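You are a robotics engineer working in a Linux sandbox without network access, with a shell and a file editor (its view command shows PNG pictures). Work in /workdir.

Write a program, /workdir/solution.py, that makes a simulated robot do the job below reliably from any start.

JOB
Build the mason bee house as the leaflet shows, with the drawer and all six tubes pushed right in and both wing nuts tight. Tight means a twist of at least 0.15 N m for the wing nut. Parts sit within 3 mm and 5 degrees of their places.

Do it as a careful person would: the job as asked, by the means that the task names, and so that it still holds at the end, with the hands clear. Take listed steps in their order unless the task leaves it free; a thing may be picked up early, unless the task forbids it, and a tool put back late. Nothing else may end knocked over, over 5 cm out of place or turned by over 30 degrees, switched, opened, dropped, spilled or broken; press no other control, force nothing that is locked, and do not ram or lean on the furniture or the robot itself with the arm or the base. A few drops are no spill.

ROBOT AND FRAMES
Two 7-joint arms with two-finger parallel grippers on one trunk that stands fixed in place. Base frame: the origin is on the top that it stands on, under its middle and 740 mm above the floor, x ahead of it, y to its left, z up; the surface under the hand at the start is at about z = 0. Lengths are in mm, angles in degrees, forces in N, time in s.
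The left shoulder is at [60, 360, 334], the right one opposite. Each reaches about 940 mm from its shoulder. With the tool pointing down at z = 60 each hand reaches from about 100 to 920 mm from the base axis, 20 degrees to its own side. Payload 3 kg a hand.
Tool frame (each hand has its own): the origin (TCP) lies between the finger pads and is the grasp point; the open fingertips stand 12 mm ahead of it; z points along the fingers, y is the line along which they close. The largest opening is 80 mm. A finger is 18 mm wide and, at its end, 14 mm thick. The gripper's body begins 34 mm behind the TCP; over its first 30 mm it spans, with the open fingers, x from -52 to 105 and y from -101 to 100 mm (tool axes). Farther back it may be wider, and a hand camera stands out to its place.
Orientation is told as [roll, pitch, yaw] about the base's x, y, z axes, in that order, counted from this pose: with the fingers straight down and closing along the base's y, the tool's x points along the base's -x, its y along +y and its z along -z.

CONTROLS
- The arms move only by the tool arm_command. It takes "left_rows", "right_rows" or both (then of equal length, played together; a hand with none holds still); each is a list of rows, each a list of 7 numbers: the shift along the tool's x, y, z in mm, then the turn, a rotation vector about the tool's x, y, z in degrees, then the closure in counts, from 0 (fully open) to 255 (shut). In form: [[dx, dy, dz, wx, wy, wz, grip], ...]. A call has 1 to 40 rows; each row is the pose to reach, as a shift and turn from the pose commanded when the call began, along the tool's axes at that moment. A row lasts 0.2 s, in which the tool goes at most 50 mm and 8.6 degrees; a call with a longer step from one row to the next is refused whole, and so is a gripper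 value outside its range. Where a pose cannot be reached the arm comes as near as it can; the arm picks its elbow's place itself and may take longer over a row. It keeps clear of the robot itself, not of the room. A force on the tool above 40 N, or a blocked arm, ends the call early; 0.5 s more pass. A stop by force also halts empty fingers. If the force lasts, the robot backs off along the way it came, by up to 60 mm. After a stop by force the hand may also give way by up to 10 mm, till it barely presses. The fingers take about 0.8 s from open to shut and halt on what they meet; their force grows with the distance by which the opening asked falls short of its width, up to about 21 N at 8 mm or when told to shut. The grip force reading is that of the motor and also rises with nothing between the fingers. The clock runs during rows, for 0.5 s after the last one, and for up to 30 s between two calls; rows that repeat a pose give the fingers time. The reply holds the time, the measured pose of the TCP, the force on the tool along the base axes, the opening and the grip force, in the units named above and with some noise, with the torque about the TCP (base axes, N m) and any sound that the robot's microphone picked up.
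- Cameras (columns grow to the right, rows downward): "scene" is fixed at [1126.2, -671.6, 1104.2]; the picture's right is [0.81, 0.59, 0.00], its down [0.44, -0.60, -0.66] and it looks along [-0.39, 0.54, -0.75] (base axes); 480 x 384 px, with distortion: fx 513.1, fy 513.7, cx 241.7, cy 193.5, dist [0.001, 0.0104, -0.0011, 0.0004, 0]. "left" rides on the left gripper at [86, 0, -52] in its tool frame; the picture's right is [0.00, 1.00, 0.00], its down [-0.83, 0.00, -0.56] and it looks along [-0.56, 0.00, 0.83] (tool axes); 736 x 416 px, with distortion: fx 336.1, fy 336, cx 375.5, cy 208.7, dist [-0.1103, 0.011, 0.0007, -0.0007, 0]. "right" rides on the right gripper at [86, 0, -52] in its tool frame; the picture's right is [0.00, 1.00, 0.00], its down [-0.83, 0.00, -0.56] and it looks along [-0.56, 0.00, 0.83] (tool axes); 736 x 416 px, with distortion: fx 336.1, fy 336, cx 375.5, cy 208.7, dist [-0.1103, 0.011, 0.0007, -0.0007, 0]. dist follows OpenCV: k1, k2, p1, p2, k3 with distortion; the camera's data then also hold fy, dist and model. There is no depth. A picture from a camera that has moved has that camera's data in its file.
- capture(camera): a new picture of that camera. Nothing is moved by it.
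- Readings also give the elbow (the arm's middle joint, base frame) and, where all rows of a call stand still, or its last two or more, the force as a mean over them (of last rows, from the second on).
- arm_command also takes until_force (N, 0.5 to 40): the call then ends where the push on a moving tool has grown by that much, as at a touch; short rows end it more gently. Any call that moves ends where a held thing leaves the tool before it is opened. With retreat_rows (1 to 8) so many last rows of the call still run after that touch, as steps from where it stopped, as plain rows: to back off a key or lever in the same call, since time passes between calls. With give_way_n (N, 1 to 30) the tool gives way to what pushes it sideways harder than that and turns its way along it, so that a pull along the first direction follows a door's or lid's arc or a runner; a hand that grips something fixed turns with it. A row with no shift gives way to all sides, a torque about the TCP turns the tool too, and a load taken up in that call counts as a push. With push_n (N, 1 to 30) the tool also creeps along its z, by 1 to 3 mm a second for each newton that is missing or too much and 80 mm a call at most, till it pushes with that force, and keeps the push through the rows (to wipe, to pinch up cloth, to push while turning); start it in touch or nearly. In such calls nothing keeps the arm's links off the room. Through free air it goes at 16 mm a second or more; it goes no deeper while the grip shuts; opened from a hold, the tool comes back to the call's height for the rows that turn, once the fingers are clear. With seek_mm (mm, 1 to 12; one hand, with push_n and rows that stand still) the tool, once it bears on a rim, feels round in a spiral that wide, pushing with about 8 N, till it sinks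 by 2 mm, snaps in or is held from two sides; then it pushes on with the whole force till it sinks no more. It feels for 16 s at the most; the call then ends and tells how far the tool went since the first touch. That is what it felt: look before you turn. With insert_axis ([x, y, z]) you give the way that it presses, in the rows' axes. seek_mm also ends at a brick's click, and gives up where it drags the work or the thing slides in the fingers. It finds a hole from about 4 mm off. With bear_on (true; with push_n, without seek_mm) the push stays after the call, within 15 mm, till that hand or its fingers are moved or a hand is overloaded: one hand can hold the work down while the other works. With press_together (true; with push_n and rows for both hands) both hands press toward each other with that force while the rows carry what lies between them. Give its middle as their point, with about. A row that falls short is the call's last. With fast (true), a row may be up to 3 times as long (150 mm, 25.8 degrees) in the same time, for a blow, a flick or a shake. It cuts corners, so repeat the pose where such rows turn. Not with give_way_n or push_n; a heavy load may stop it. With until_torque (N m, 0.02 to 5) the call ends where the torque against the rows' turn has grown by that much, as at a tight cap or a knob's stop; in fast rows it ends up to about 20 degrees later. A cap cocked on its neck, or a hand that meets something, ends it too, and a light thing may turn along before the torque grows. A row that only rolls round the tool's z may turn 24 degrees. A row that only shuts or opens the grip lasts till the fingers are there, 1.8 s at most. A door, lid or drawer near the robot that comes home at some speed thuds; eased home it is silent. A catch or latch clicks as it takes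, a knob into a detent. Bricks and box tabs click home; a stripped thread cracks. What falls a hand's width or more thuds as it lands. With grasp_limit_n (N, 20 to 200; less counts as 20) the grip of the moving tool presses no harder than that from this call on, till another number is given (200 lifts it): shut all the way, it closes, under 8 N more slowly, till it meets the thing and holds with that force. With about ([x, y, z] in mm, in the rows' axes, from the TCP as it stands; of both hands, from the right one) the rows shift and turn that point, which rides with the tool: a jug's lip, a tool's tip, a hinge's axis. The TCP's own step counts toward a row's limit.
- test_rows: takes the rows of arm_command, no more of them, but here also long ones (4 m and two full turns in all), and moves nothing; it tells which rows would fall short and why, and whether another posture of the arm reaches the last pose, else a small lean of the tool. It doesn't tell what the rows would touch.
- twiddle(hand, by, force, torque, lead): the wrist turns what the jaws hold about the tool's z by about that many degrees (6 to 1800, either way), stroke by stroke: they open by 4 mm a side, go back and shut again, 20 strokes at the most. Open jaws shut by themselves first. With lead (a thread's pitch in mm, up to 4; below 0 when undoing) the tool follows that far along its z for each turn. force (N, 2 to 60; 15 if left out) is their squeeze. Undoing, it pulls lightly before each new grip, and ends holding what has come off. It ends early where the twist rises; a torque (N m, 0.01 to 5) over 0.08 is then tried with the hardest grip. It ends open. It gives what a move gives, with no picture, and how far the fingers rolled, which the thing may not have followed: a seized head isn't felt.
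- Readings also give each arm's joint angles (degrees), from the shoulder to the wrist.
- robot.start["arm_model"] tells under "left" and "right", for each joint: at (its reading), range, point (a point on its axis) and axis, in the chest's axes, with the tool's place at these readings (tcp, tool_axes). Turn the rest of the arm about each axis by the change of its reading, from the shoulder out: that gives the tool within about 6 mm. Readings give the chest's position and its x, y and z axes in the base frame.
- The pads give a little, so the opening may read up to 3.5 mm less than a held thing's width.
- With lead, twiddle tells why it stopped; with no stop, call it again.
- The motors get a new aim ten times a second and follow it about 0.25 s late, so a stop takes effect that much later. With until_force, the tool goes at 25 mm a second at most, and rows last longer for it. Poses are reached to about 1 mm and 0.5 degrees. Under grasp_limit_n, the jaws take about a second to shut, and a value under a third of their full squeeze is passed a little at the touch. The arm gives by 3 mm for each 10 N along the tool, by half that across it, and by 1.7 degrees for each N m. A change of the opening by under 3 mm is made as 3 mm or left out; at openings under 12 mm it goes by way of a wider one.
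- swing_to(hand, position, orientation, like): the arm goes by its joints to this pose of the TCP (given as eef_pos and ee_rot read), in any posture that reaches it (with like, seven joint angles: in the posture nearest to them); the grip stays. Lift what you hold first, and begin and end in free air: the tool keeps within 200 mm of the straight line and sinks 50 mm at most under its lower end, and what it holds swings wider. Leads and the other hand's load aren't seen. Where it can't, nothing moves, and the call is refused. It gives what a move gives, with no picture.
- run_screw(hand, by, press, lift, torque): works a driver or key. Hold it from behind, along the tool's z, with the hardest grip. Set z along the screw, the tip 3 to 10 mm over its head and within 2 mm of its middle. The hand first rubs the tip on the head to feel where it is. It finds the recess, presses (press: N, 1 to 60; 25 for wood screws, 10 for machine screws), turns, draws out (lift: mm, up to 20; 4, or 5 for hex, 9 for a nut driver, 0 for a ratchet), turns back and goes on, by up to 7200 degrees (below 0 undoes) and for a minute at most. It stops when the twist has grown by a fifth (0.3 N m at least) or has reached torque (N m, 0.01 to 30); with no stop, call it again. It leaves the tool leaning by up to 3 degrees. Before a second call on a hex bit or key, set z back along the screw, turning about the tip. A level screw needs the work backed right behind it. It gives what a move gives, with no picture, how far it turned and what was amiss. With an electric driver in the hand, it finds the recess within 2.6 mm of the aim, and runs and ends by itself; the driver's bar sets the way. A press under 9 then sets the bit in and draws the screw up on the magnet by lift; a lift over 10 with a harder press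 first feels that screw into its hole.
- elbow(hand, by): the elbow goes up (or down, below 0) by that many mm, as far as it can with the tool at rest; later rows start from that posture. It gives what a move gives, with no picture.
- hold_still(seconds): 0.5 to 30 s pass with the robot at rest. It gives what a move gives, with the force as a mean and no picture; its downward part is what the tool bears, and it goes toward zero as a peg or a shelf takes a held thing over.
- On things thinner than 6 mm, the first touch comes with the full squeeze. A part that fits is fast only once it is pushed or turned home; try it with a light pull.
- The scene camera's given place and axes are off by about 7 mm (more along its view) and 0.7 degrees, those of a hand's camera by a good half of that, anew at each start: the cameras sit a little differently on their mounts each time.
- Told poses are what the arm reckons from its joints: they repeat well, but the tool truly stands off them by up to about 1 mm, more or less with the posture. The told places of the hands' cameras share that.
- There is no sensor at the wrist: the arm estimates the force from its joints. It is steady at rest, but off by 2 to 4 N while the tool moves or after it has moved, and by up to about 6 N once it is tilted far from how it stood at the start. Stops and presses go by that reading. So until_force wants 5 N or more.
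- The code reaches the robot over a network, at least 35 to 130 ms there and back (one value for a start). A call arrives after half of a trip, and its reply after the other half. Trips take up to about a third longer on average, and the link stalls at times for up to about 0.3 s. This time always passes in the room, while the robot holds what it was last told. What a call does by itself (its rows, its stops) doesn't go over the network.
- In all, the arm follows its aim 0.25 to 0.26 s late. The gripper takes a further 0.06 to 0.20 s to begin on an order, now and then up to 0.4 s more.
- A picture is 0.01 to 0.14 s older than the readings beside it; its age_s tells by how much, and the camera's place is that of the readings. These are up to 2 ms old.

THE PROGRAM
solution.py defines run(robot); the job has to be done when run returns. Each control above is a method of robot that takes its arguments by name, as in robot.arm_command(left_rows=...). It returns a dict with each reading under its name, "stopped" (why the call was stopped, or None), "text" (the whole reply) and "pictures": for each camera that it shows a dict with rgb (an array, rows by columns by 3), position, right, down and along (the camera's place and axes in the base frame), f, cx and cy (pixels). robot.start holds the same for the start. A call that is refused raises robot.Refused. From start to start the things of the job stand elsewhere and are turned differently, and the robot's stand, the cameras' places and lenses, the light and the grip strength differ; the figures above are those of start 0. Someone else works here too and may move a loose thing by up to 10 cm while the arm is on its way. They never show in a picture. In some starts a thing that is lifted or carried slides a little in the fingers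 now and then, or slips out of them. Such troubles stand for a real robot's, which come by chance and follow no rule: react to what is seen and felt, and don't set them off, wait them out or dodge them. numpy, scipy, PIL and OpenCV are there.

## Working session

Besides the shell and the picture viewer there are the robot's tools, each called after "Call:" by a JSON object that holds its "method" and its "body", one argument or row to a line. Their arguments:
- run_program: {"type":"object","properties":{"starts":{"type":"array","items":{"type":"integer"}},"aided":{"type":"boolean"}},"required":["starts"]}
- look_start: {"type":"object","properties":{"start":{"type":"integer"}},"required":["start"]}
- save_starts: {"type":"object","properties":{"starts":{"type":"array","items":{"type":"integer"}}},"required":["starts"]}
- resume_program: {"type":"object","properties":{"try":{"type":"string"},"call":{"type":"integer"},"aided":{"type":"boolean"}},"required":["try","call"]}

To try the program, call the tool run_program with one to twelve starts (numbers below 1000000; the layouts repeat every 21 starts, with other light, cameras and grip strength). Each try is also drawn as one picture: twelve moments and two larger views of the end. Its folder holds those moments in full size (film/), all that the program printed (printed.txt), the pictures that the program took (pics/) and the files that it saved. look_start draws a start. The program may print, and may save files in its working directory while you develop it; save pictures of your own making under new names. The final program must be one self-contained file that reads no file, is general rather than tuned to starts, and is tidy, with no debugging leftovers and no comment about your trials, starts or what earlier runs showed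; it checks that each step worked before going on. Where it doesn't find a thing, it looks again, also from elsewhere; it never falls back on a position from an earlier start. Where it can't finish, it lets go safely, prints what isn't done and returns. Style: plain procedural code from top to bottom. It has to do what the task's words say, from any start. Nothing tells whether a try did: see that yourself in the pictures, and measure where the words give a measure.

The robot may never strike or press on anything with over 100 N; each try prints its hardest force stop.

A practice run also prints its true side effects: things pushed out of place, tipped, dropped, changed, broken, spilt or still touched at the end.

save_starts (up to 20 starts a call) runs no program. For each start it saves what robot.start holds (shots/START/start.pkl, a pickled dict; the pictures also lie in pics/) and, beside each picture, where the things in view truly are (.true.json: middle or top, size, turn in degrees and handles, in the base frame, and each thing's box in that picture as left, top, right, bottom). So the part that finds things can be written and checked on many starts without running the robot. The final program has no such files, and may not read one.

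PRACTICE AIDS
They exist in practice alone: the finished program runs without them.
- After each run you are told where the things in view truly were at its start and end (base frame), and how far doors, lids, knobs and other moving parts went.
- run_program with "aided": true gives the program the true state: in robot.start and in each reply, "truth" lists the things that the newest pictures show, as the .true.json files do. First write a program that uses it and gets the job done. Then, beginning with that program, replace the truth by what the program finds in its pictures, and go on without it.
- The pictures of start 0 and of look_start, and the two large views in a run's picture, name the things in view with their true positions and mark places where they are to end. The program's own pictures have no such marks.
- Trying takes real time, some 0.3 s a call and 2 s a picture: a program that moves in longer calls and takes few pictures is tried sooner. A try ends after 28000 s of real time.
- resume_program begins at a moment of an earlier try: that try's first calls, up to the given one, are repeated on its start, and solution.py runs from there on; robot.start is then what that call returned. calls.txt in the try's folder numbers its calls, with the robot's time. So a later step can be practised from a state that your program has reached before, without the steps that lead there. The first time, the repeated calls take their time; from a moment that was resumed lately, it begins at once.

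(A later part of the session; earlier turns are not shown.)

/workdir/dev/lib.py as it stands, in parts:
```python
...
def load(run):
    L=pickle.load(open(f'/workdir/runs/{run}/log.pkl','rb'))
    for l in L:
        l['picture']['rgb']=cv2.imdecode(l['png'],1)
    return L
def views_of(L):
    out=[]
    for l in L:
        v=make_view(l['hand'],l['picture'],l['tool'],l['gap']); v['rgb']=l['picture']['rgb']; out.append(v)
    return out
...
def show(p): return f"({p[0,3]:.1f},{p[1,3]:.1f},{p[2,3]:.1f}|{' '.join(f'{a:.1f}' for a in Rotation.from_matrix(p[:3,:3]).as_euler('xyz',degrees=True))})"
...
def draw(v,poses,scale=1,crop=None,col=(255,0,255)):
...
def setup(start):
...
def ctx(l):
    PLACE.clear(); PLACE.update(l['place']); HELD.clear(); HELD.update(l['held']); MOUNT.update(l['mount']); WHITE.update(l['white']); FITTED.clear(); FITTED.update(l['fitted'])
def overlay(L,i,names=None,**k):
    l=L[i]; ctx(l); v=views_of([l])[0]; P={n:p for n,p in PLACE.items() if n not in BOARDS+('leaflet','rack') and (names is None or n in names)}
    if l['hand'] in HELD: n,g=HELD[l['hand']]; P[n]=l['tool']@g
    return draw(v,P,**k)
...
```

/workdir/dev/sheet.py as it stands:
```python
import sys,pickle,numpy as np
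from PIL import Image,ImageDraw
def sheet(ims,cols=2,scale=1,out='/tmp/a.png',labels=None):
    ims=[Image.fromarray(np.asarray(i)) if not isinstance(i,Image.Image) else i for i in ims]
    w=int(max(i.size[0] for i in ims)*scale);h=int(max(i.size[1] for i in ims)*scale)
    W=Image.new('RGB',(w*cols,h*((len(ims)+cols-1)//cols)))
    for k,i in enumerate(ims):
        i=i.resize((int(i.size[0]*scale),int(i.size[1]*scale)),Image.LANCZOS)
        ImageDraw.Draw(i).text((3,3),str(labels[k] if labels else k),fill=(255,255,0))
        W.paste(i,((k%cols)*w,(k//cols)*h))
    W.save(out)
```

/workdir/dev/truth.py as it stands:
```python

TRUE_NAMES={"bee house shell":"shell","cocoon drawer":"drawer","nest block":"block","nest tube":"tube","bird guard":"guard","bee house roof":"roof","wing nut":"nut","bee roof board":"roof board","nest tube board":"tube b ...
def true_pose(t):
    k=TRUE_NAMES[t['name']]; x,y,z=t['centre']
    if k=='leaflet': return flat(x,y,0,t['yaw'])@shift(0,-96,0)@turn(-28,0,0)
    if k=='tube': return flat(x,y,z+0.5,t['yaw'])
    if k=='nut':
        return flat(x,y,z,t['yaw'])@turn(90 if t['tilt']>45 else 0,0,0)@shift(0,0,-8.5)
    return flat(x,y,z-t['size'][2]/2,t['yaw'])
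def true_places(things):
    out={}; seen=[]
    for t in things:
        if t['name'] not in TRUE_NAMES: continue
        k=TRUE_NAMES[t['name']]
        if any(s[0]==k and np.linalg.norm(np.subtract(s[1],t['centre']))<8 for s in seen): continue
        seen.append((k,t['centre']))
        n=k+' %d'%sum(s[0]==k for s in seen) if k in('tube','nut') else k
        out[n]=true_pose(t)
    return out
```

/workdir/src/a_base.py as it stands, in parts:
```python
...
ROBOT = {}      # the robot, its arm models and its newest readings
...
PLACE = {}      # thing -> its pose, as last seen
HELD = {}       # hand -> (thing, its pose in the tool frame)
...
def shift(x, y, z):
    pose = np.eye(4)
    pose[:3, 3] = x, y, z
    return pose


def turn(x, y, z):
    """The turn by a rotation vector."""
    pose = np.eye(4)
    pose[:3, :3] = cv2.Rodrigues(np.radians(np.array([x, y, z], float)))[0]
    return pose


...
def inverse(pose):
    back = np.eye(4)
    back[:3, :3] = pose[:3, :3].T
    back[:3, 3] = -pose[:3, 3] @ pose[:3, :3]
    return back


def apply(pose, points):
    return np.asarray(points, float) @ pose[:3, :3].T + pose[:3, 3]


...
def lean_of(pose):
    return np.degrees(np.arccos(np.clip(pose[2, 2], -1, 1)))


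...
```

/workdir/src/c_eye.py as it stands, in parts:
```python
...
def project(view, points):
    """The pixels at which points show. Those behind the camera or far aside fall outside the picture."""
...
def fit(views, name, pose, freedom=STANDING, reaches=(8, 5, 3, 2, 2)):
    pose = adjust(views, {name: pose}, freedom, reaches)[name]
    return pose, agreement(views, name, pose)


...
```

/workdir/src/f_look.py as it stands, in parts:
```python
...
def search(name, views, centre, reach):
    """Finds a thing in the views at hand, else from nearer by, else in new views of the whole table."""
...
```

View /workdir/pics/a.png

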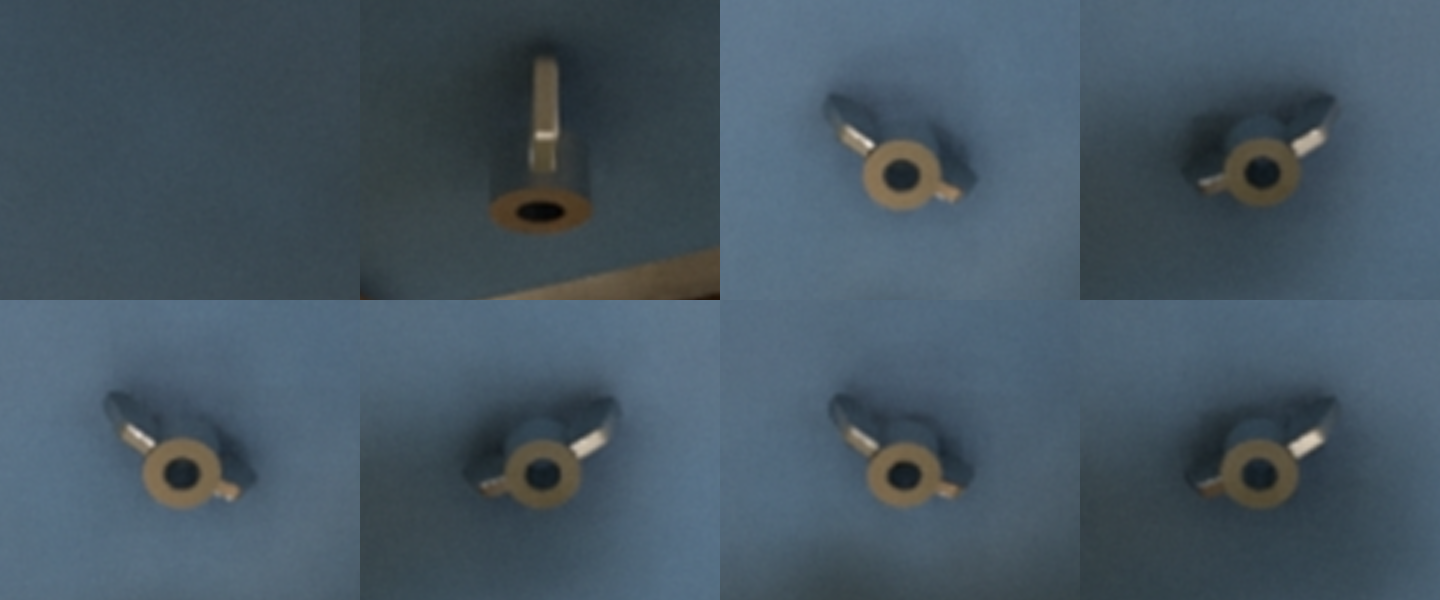

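View /workdir/pics/b.png

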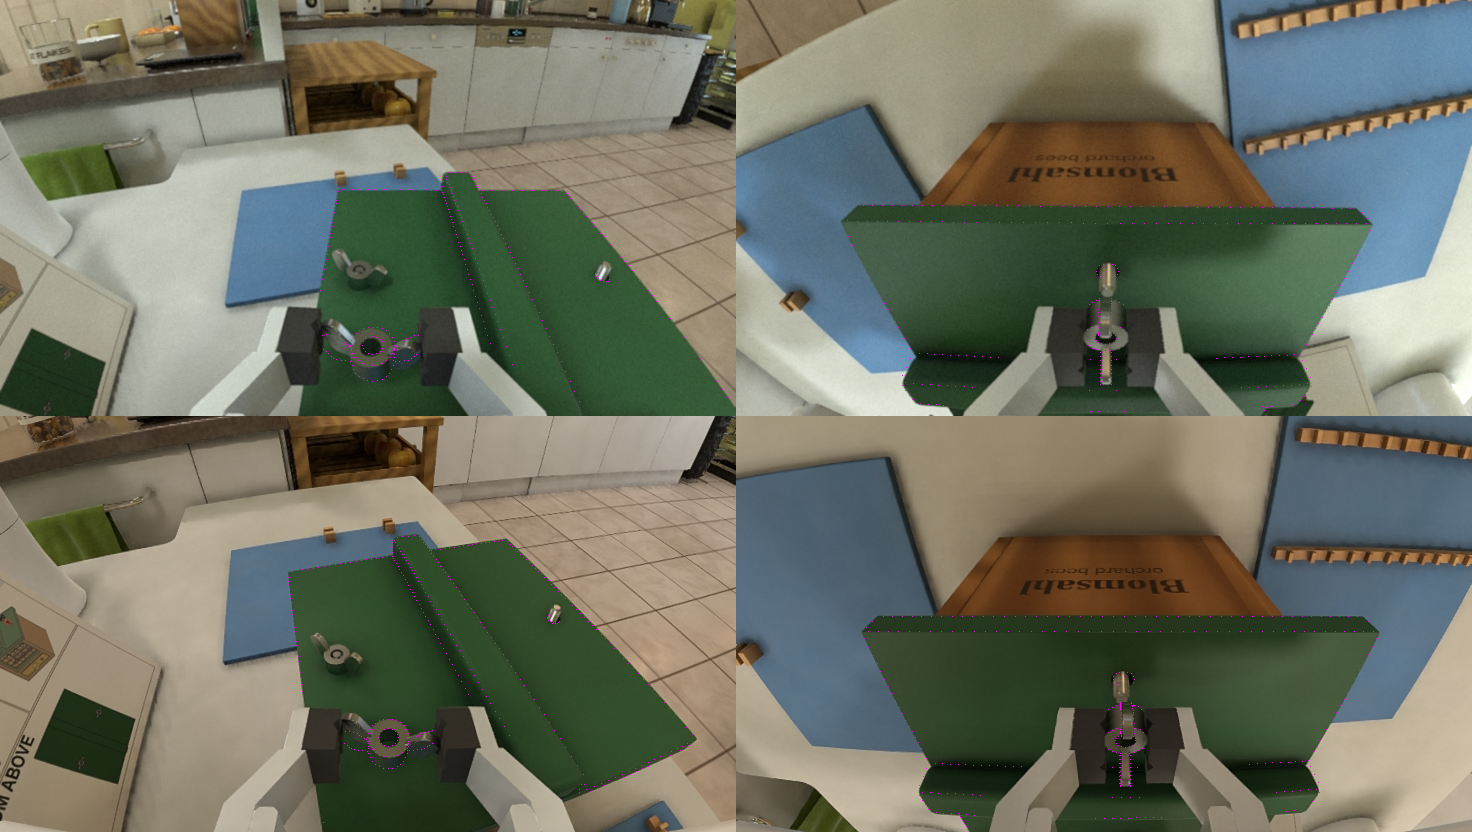

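```bash
cd /workdir && python - <<'E'
exec(open('dev/lib.py').read())
L=load('044_start145'); ims=[overlay(L,i,names=('shell','block','tube 1')) for i in (53,54)]
setup(0); print(ROBOT['right']['range'].T)
L=load('044_start148'); ims+=[overlay(L,i,names=('roof',)) for i in (133,134)]
L=load('044_start147'); idx=[i for i,l in enumerate(L) if any(n=='guard' for n,g in l['held'].values())]; print(idx)
ims+=[overlay(L,i,names=('shell',)) for i in (idx[2],idx[4])]
im=np.vstack([np.hstack(ims[i:i+2]) for i in (0,2,4)]); cv2.imwrite('pics/a.png',im[...,::-1])
E
grep -n "^c102[4-9] \|^c10[34][0-9] " runs/044_start148/moves.txt | cut -c1-200; sed -n 136,200p runs/044_start147/full.txt | cut -c1-110
```

```text
[[-164.  -99. -164.    6. -164.  -33. -209.]
 [ 164.   99.  164.  174.  164.  179.  119.]]
[76, 77, 78, 79, 80, 81, 82, 83, 84, 85, 86, 87, 88, 89, 90, 91, 92, 93, 94, 95, 96, 97, 98, 99, 100, 101, 102, 103, 108, 109, 110, 111, 112, 113, 114, 115, 116, 117, 118, 119]
622:c1024 arm_c l True [511.5, 128.0, 165.2] [0.1, 67.7, 118.3] q[20, 8, -3, 147, 124, 52, 22] F[3.9, 2.0, 4.3] g0.0  []
623:c1025 arm_c l False [511.8, 127.7, 160.0] [-0.5, 68.5, 117.8] q[19, 10, -3, 147, 125, 54, 21] F[3.3, 2.1, 4.8] g0.0  ["stopped in row 8 (left hand): the force on the tool changed by as much as was
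624:c1026 arm_c l True [512.5, 126.6, 159.9] [-0.6, 68.6, 118.2] q[19, 10, -2, 147, 126, 53, 20] F[3.7, 1.2, 16.7] g0.0  []
625:c1027 arm_c r True [627.9, 16.3, 179.5] [0.0, -0.3, 165.3] q[31, 33, 3, 95, -2, 53, -131] F[2.4, -0.5, 0.6] g12.7  []
626:c1029 arm_c r True [627.2, 15.4, 179.9] [0.0, -0.3, 164.8] q[31, 32, 3, 95, -2, 52, -130] F[1.9, -0.4, 0.3] g12.7  []
627:c1031 arm_c r True [627.6, 16.4, 179.9] [0.3, 0.2, 165.3] q[31, 32, 3, 95, -2, 52, -130] F[1.7, 0.0, -0.2] g12.7  []
628:c1035 arm_c r True [629.1, 15.7, 173.7] [0.0, -0.3, 165.3] q[31, 33, 3, 95, -2, 52, -131] F[1.5, -1.6, 1.2] g12.7  []
629:c1037 arm_c r True [628.9, 15.8, 173.8] [0.0, -0.3, 164.8] q[31, 33, 3, 95, -2, 52, -130] F[1.5, -1.7, 1.5] g12.7  []
630:c1039 arm_c r True [628.0, 15.1, 174.5] [0.0, -0.2, 165.3] q[30, 33, 3, 95, -2, 52, -131] F[1.9, -1.1, 0.9] g12.7  []
631:c1041 arm_c r False [628.9, 16.4, 170.1] [0.0, -0.3, 165.3] q[30, 34, 3, 95, -2, 52, -131] F[0.9, -1.0, 2.5] g12.7  ["stopped in row 8 (right hand): the force on the tool changed by as much as was
632:c1042 arm_c r True [626.1, 8.9, 167.2] [-0.1, 0.1, 165.1] q[29, 33, 4, 97, -3, 50, -130] F[2.7, 0.4, 7.0] g12.7  ['the right tool went since the first touch: [-2.1, -6.8, -2.9]']
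633:c1043 arm_c r True [625.9, 9.1, 166.6] [0.1, -0.1, -15.0] q[53, 35, -23, 97, 16, 51, 38] F[5.3, 1.9, 3.0] g12.7  []
634:c1044 arm_c r True [625.9, 9.0, 166.7] [0.0, -0.1, -15.0] q[53, 35, -23, 97, 16, 52, 38] F[3.3, -1.1, 0.5] g41.6  []
635:c1045 arm_c r True [625.4, 8.6, 164.3] [0.1, -0.1, -15.0] q[53, 35, -23, 97, 17, 51, 38] F[3.0, -1.0, 1.1] g41.6  []
636:c1048 arm_c r True [625.2, 8.2, 164.8] [-0.1, 0.2, 165.3] q[25, 33, 9, 98, -6, 50, -128] F[1.8, -2.3, 0.5] g41.6  []
short_of_home(tube 4) = -0.5 c527
short_of_home(tube 5) = -0.7 c527
short_of_home(tube 6) = -0.7 c527
  v75 guard (-0.8,-0.7,-0.1|-0.2 -0.0 -0.4) 0.95
  v76 held guard (-0.1,0.1,-0.1|0.1 0.2 -0.0) 0.99
  v77 held guard (-1.0,-0.1,-0.3|-0.1 0.5 -0.1) 0.89
  v77 shell (0.2,0.5,0.5|-0.0 -0.0 0.2) 0.81
  v78 held guard (0.9,-0.0,0.6|0.0 -0.3 0.1) 0.95
  v78 shell (0.1,-0.1,0.1|0.0 0.0 0.0) 0.82
  STOP c564 left [531.9, -76.2, 216.9] F[0.6, 0.6, 0.4]  the force on the tool changed by 
enter(left,guard) -> False c564
  v79 held guard (3.2,0.1,-0.5|0.1 -2.2 0.1) 0.91
  v79 shell (0.7,-0.5,-0.2|0.0 -0.0 0.5) 0.82
  v80 held guard (-2.3,-0.2,0.4|-0.2 1.1 -0.3) 0.91
  v80 shell (0.1,-0.1,0.1|-0.0 0.0 0.0) 0.80
  STOP c584 left [533.6, -77.9, 217.4] F[0.7, 0.6, -1.5]  the force on the tool changed by 
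enter(left,guard) -> False c584
  v81 held guard (2.5,-0.1,0.6|-0.1 -1.6 -0.0) 0.91
  v81 shell (-0.0,0.2,-0.1|0.0 -0.0 -0.1) 0.82
  v82 held guard (-0.2,0.1,-0.0|0.0 -0.0 -0.1) 0.92
  v82 shell (0.1,-0.1,0.4|0.0 0.0 0.0) 0.81
  v83 held guard (7.5,0.1,0.2|0.1 -4.6 0.2) 0.89
  v83 shell (0.0,0.0,-0.1|-0.0 0.0 -0.0) 0.78
enter(left,guard) -> False c606
  v84 held guard (-2.6,-0.2,0.6|-0.2 1.3 -0.2) 0.90
  v84 shell (-0.3,-0.3,-0.4|-0.0 -0.0 0.1) 0.81
  v85 held guard (-0.5,-0.1,0.8|-0.0 0.6 0.1) 0.94
  v85 shell (0.1,0.3,0.5|0.0 0.0 -0.0) 0.76
  STOP c626 left [532.5, -78.8, 216.2] F[-0.1, 1.2, -1.0]  the force on the tool changed by 
enter(left,guard) -> False c626
  v86 held guard (3.7,1.3,-1.6|1.0 -2.4 0.2) 0.90
  v86 shell (-0.2,-0.0,-0.5|-0.0 -0.0 -0.1) 0.83
  v87 held guard (-2.7,-0.3,0.8|-0.4 1.2 -0.3) 0.83
  v87 shell (0.4,-0.0,0.2|0.0 -0.0 -0.0) 0.79
  STOP c646 left [534.2, -77.2, 215.1] F[-0.2, 0.4, 0.8]  the force on the tool changed by 
enter(left,guard) -> False c646
  v88 held guard (4.7,0.6,-0.7|0.5 -2.8 0.2) 0.83
  v88 shell (-0.4,-0.0,-0.4|-0.0 0.0 0.0) 0.82
  v89 held guard (-2.5,-0.4,0.7|-0.4 1.0 -0.3) 0.78
  v89 shell (0.2,-0.0,0.2|-0.0 0.0 0.0) 0.74
  STOP c666 left [532.5, -77.5, 216.6] F[-1.3, 1.2, -0.9]  the force on the tool changed by 
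enter(left,guard) -> False c666
bring(left,guard) -> False c667
  v90 shell (0.1,-0.7,-0.4|0.0 0.0 0.1) 0.79
  v91 held guard (1.1,0.1,0.3|0.3 -0.0 0.4) 0.98
  v92 held guard (-1.6,-0.2,0.3|-0.2 0.8 -0.2) 0.84
  v92 shell (0.6,0.6,0.5|-0.0 -0.0 0.1) 0.79
  v93 held guard (-0.3,-0.1,0.1|-0.1 0.0 -0.1) 0.82
  v93 shell (-0.3,0.1,-0.0|0.0 -0.0 -0.1) 0.79
  STOP c694 left [534.6, -77.4, 216.1] F[0.7, 0.5, -2.5]  the force on the tool changed by 
enter(left,guard) -> False c694
  v94 held guard (1.3,0.3,-0.4|0.3 -0.8 0.2) 0.82
  v94 shell (0.0,-0.3,-0.1|-0.0 0.0 0.1) 0.80
  v95 held guard (0.0,-0.1,-0.2|-0.1 -0.1 -0.1) 0.86
  v95 shell (0.2,0.5,0.4|0.0 -0.0 0.0) 0.76
  STOP c714 left [534.5, -76.8, 216.6] F[-0.3, -0.4, -1.8]  the force on the tool changed by 
enter(left,guard) -> False c714
  v96 held guard (2.4,0.4,-0.4|0.4 -1.1 0.3) 0.91
  v96 shell (-0.0,-0.2,-0.3|-0.0 0.0 -0.0) 0.80
  v97 held guard (-2.2,-0.4,0.7|-0.3 1.1 -0.3) 0.87
  v97 shell (-0.1,-0.2,0.1|0.0 -0.0 -0.0) 0.77
  STOP c734 left [533.9, -76.6, 216.6] F[-0.9, 0.8, -0.6]  the force on the tool changed by 
enter(left,guard) -> False c734
  v98 held guard (3.3,0.2,-0.9|0.1 -2.0 0.1) 0.83
  v98 shell (-0.2,0.2,-0.2|-0.0 0.0 0.1) 0.80
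```

View /workdir/pics/a.png

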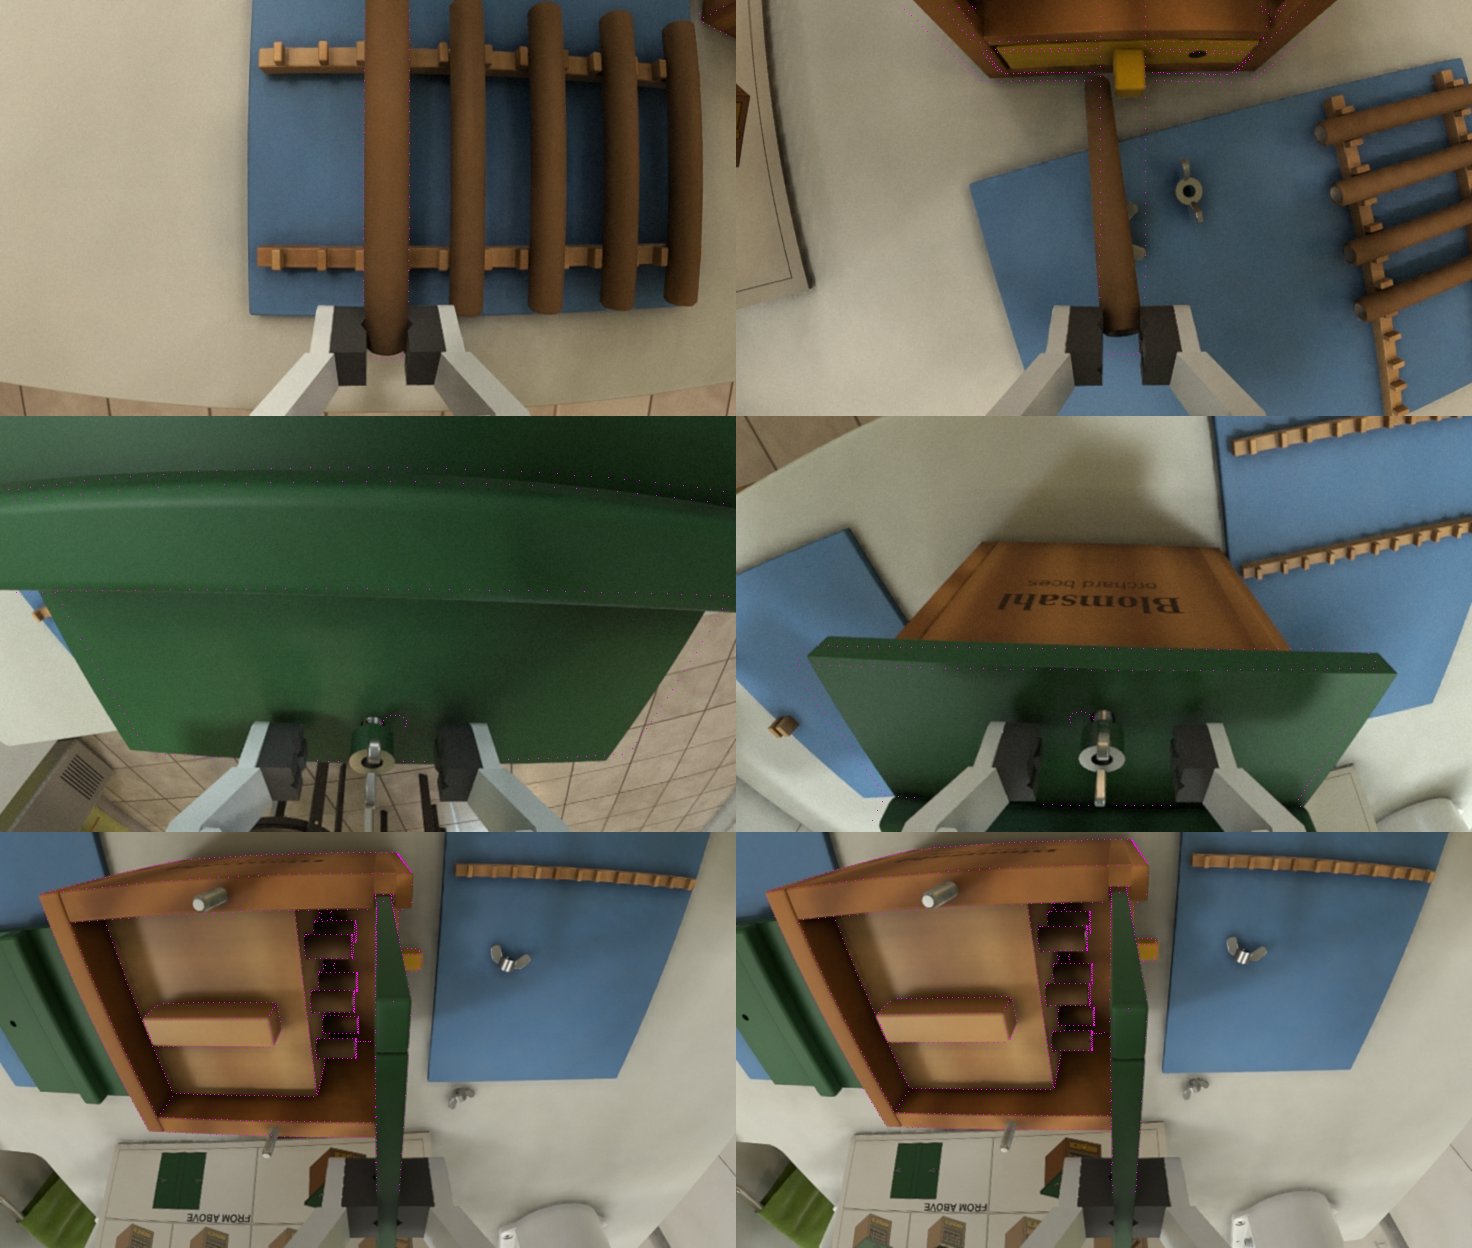

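```bash
cd /workdir; ls -l --time-style=+%H:%M runs/044_start*/log.pkl | awk '{print $6,$7}' | tr '\n' ' '; echo; python - <<'E'
import re,glob
n=0
for f in sorted(glob.glob('runs/0[234]*/full.txt')):
    T=open(f).read()
    n+=len(re.findall(r'MARK tube',T))
    for m in re.finditer(r'(v\d+) held (tube \d) (LOST)?\(([^|]*)\|(\S+) (\S+) (\S+)\) (\S+)',T):
        if m[3] or abs(float(m[5]))>2.5: print(f[5:-9],m[0])
print(n,'tubes')
print({f[5:-9]:len(re.findall(r'enter\(\w+,guard\) -> False',open(f).read())) for f in sorted(glob.glob('runs/0[34]*/full.txt')) if re.search(r'enter\(\w+,guard\) -> False',open(f).read())}, sum('MARK guard' in open(f).read() for f in glob.glob('runs/0[34]*/full.txt')))
E
python - <<'E'
exec(open('/workdir/dev/lib.py').read())
for f in sorted(glob.glob('/workdir/runs/0[34]*/log.pkl')):
    try: L=pickle.load(open(f,'rb'))
    except Exception: continue
    g=[l['held'][l['hand']][1] for l in L if l['hand'] in l['held'] and l['held'][l['hand']][0]=='block']
    if g:
        a=[round(180-lean_of(inverse(x))) for x in g]
        if max(a)>10: print(f.split('/')[3],a[:12])
E
```

```text
09:22 runs/044_start144/log.pkl 09:12 runs/044_start145/log.pkl 10:21 runs/044_start146/log.pkl 09:55 runs/044_start147/log.pkl 09:44 runs/044_start148/log.pkl 09:56 runs/044_start149/log.pkl 09:48 runs/044_start150/log.pkl 09:48 runs/044_start151/log.pkl 09:44 runs/044_start152/log.pkl 
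038_start46 v48 held tube 4 (0.5,-4.8,-20.9|-15.3 -0.1 -0.6) 0.89
038_start46 v49 held tube 4 (-0.6,2.4,-17.6|-17.5 0.0 0.6) 0.93
038_start46 v50 held tube 4 (-0.4,-1.4,-16.6|-14.6 0.1 0.4) 0.85
038_start46 v52 held tube 4 (-0.2,-8.6,-15.2|-19.3 0.3 0.3) 0.86
038_start46 v53 held tube 4 (-0.9,-7.8,-16.6|-18.1 0.7 1.0) 0.74
039_start107 v76 held tube 4 (0.6,0.7,-1.0|-3.0 -0.0 -0.6) 1.00
039_start107 v131 held tube 5 (0.0,1.0,-0.5|-3.1 0.0 -0.0) 0.98
039_start107 v161 held tube 6 (-0.2,-4.6,-15.8|-10.3 0.0 0.4) 0.91
040_start113 v41 held tube 3 (-0.1,-0.6,-3.4|-2.6 0.0 0.1) 0.97
041_start120 v42 held tube 3 (-0.4,-2.0,-16.9|-8.7 0.0 0.1) 0.91
042_start138 v40 held tube 1 (-0.1,0.1,-2.7|-3.6 0.0 0.1) 0.99
042_start138 v61 held tube 4 (0.1,0.8,-5.7|-2.7 0.0 0.1) 0.97
042_start143 v63 held tube 4 (0.5,0.1,-7.2|-3.5 -0.0 -0.7) 0.94
044_start145 v54 held tube 2 (-2.2,-5.1,20.0|19.2 -1.1 2.7) 0.47
044_start145 v56 held tube 2 (0.9,-2.2,10.3|10.0 -0.2 -1.1) 0.50
044_start145 v57 held tube 2 (-1.1,-12.4,-38.0|-29.3 0.8 0.4) 0.79
214 tubes
{'041_start120': 1, '042_start137': 1, '044_start147': 15, '044_start151': 2, '044_start152': 1} 34
040_start113 [20, 20, 20, 20]
040_start121 [20, 20, 20, 20]
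040_start123 [42, 42, 42, 42, 42, 42, 42, 41, 42, 42, 42, 42]
044_start144 [42, 42, 42, 42, 42, 42, 42, 42, 42, 42, 42, 41]
```

```bash
cd /workdir && cat dev/ed.py; python - <<'E'
exec(open('/workdir/dev/lib.py').read())
for run in ('044_start147','044_start151','044_start152','044_start148','044_start149','044_start150','044_start146','042_start137'):
    L=load(run); print(run)
    idx=[i for i,l in enumerate(L) if l['hand'] in l['held'] and l['held'][l['hand']][0]=='guard']
    for i in (idx[1:3]+idx[-3:] if len(idx)>5 else idx[1:]):
        l=L[i]; g=l['held'][l['hand']][1]; G=l['tool']@g; S=l['place']['shell']
        print('  ',i,l['hand'],'tool in guard',show(inverse(g)),'guard in shell',show(inverse(S)@G))
E
grep -n "guard" runs/044_start147/full.txt | sed -n 44,90p | cut -c1-90 | grep -v held; grep -c "shell LOST" runs/040_start123/full.txt; tail -n 1 runs/040_start123/printed.txt
```

```text
def sub(p,a,b):
    s=open(p).read(); assert s.count(a)==1,(p,a[:60],s.count(a)); open(p,'w').write(s.replace(a,b))
def cut(p,a,b,new=''):
    s=open(p).read(); i=s.index(a); j=s.index(b,i) if b else len(s); open(p,'w').write(s[:i]+new+s[j:]); return s[i:j]
A,B,C,D,P,F,G,H,Z=['/workdir/src/'+n+'.py' for n in 'a_base b_arm c_eye d_find e_plan f_look g_hand h_nuts z_run'.split()]
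044_start147
   77 left tool in guard (0.4,-0.0,83.8|180.0 -0.4 0.2) guard in shell (1.0,-71.3,173.3|0.0 -0.0 -0.1)
   78 left tool in guard (0.7,-0.0,84.1|-179.9 -0.8 0.3) guard in shell (-0.9,-71.7,139.4|0.3 0.1 0.1)
   117 left tool in guard (2.5,-0.4,82.7|179.9 7.2 0.7) guard in shell (-0.3,-72.4,173.4|-0.1 -0.1 0.0)
   118 left tool in guard (1.4,-0.1,84.8|179.5 9.9 0.2) guard in shell (0.8,-72.8,140.0|0.4 -0.1 0.4)
   119 left tool in guard (3.1,-0.3,84.2|179.9 8.9 0.7) guard in shell (-0.2,-72.3,127.1|-0.1 0.0 0.1)
044_start151
   70 left tool in guard (1.1,0.0,84.4|180.0 -0.2 0.0) guard in shell (0.9,-70.4,173.9|0.2 -0.3 0.1)
   71 left tool in guard (1.4,-0.0,84.5|179.9 -0.0 0.0) guard in shell (0.7,-71.6,139.8|-0.1 -0.1 -0.0)
   74 left tool in guard (1.4,-0.0,84.3|179.9 0.3 -0.0) guard in shell (-0.6,-71.6,173.0|0.1 0.1 0.1)
   75 left tool in guard (1.4,-0.1,84.6|179.6 0.2 0.0) guard in shell (-0.6,-71.4,140.7|-0.3 0.3 0.4)
   76 left tool in guard (1.5,-0.0,84.9|179.7 0.6 -0.0) guard in shell (0.4,-71.1,127.1|-0.0 -0.4 -0.2)
044_start152
   72 left tool in guard (1.4,-0.0,85.2|-179.4 -0.2 0.1) guard in shell (0.4,-71.5,173.4|-0.1 0.1 0.2)
   73 left tool in guard (1.4,-0.1,85.8|-179.7 0.3 0.2) guard in shell (-0.2,-70.9,140.7|0.6 -0.0 0.0)
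   75 left tool in guard (1.2,-0.1,85.6|179.8 0.7 0.2) guard in shell (-0.9,-71.8,173.1|0.0 0.2 -0.3)
   76 left tool in guard (1.4,-0.1,85.6|-180.0 0.4 0.3) guard in shell (0.9,-72.1,140.5|-0.2 -0.2 -0.1)
   77 left tool in guard (1.3,-0.2,85.2|-179.9 0.3 0.3) guard in shell (0.3,-71.8,127.1|-0.0 -0.0 0.0)
044_start148
   72 left tool in guard (0.2,0.2,82.0|-179.3 0.5 -0.2) guard in shell (-0.1,-71.3,173.0|-0.1 -0.1 0.1)
   73 left tool in guard (0.4,0.3,82.2|-179.5 0.9 -0.3) guard in shell (0.1,-71.3,140.9|0.1 0.1 -0.1)
   74 left tool in guard (0.5,0.5,81.5|-179.6 1.2 -0.5) guard in shell (-0.0,-72.1,127.0|0.1 -0.2 -0.4)
044_start149
   76 left tool in guard (0.5,-0.0,86.0|-179.9 0.0 -0.1) guard in shell (-0.3,-70.6,173.7|0.1 -0.0 -0.1)
   77 left tool in guard (-0.2,-0.0,86.0|-179.9 0.4 -0.0) guard in shell (0.1,-72.4,139.9|-0.2 0.1 -0.2)
   78 left tool in guard (-0.1,-0.0,85.9|-179.9 0.5 0.0) guard in shell (-0.5,-72.0,127.2|-0.1 0.2 -0.0)
044_start150
   70 left tool in guard (0.8,-0.0,84.6|-179.7 -0.2 0.1) guard in shell (-0.1,-71.6,173.2|-0.0 -0.3 -0.2)
   71 left tool in guard (0.6,0.0,85.0|-179.8 -0.1 0.0) guard in shell (-0.4,-72.1,140.0|0.1 0.1 -0.2)
   72 left tool in guard (0.9,0.0,85.3|-179.9 0.4 0.0) guard in shell (0.6,-71.8,127.9|-0.1 -0.0 0.2)
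044_start146
   84 left tool in guard (-0.7,-0.0,85.0|-180.0 0.1 -0.2) guard in shell (0.2,-71.0,172.7|-0.1 -0.1 0.1)
   85 left tool in guard (-1.1,-0.0,85.1|-179.9 0.7 -0.2) guard in shell (-0.3,-71.7,140.2|-0.0 0.0 -0.0)
   86 left tool in guard (-1.0,0.0,84.8|-179.9 0.8 -0.3) guard in shell (-0.3,-71.4,127.5|-0.0 -0.1 0.1)
042_start137
   87 left tool in guard (0.7,-0.1,83.5|-180.0 0.1 -0.0) guard in shell (0.5,-71.3,173.8|0.1 -0.1 -0.1)
   88 left tool in guard (0.9,-0.1,83.6|-179.9 -0.3 -0.0) guard in shell (0.2,-71.1,140.2|0.0 0.3 -0.2)
   89 left tool in guard (0.8,-0.1,83.5|180.0 -0.3 -0.0) guard in shell (0.1,-71.1,172.8|-0.1 0.3 -0.4)
   90 left tool in guard (0.8,-0.1,83.3|179.7 -0.3 -0.0) guard in shell (0.6,-71.3,140.1|0.2 -0.3 0.1)
   91 left tool in guard (0.9,-0.1,84.0|179.7 1.0 -0.0) guard in shell (0.3,-71.0,127.7|0.3 -0.3 0.1)
220:fell_in(left,guard) -> False c801
221:find_again(guard) -> True c811
222:  v107 guard (0.2,1.9,0.1|0.7 -0.1 -0.0) 0.96
229:enter(left,guard) -> False c847
236:enter(left,guard) -> False c869
243:enter(left,guard) -> False c891
250:enter(left,guard) -> True c914
252:short_of_home(guard) = -0.1 c921
253:MARK guard call=921 t=1173.3
12
Not done: block, tube 1, tube 2, tube 3, tube 4, tube 5, tube 6, guard, roof, nut 1, nut 2 cpu 118
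```

```bash
cd /workdir && python - <<'E'
exec(open('/workdir/dev/lib.py').read())
ims=[]
for run,idx in (('044_start147',(78,80,118)),('044_start150',(71,))):
    L=load(run)
    for i in idx:
        l=dict(L[i]); l['place']=L[i+1]['place']; l['held']=L[i+1]['held']; ctx(l); v=views_of([l])[0]
        g=l['tool']@l['held']['left'][1]; c=project(v,apply(g,(66,0,0)))
        raw=draw(v,{},6,(c[0]-30,c[1]-25,60,70)); ov=draw(v,{'shell':PLACE['shell'],'guard':g},6,(c[0]-30,c[1]-25,60,70))
        ims.append(np.vstack([np.clip(raw*1.5,0,255).astype(np.uint8),ov]))
cv2.imwrite('pics/a.png',np.hstack(ims)[...,::-1])
L=load('044_start145')
for i in (54,56,57):
    ctx(L[54]); v=views_of([L[i]])[0]; name,grasp=HELD['right']
    out=[]
    for tilt in range(-60,61,10):
        for yaw in (0,4,-4):
            p,s=fit([v],name,v['tool']@turn(0,tilt,0)@grasp@shift(0,-60,0)@turn(0,0,yaw)@shift(0,60,0),(3,3,3,3,3,3),(12,8,5,3,2,2)); out.append((round(s,2),tilt,yaw,show(inverse(v['tool']@grasp)@p)))
    print(i,sorted(out)[::-1][:6])
E
```

```text
54 [(np.float32(0.91), -30, 4, '(-4.8,-7.6,-37.0|-30.6 2.4 4.4)'), (np.float32(0.8), -40, 0, '(-4.4,-11.4,-37.3|-36.4 3.5 3.3)'), (np.float32(0.79), -40, 4, '(-4.5,-11.2,-37.2|-36.0 3.0 3.7)'), (np.float32(0.78), -50, 4, '(-4.3,-13.1,-37.8|-40.1 3.3 3.1)'), (np.float32(0.77), -50, 0, '(-4.2,-13.5,-38.0|-40.8 3.3 2.8)'), (np.float32(0.65), -20, 4, '(-4.6,-4.1,-28.7|-19.6 1.5 4.4)')]
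56 [(np.float32(0.93), -20, 4, '(-4.3,-10.4,-36.6|-34.0 1.6 4.4)'), (np.float32(0.92), -30, 4, '(-4.3,-10.4,-36.8|-33.9 2.2 4.0)'), (np.float32(0.92), -40, 4, '(-4.2,-10.5,-37.1|-33.8 2.8 3.6)'), (np.float32(0.82), -40, 0, '(-4.1,-11.5,-37.2|-36.7 3.1 3.1)'), (np.float32(0.81), -50, 4, '(-4.0,-12.6,-37.6|-39.0 3.1 2.9)'), (np.float32(0.8), -50, 0, '(-3.9,-13.3,-37.9|-40.4 3.2 2.7)')]
57 [(np.float32(0.97), -10, 4, '(-1.8,-2.1,-13.0|-6.7 0.4 1.9)'), (np.float32(0.96), 0, 4, '(-1.8,-2.3,-12.0|-4.3 -0.0 2.1)'), (np.float32(0.96), 0, 0, '(-1.8,-2.3,-12.1|-4.3 0.1 2.0)'), (np.float32(0.96), -10, 0, '(-1.8,-2.1,-13.0|-6.7 0.2 1.9)'), (np.float32(0.92), -20, 4, '(-1.8,-1.8,-14.1|-10.5 0.6 1.6)'), (np.float32(0.89), -20, 0, '(-1.7,-1.9,-14.2|-10.8 0.5 1.6)')]
```

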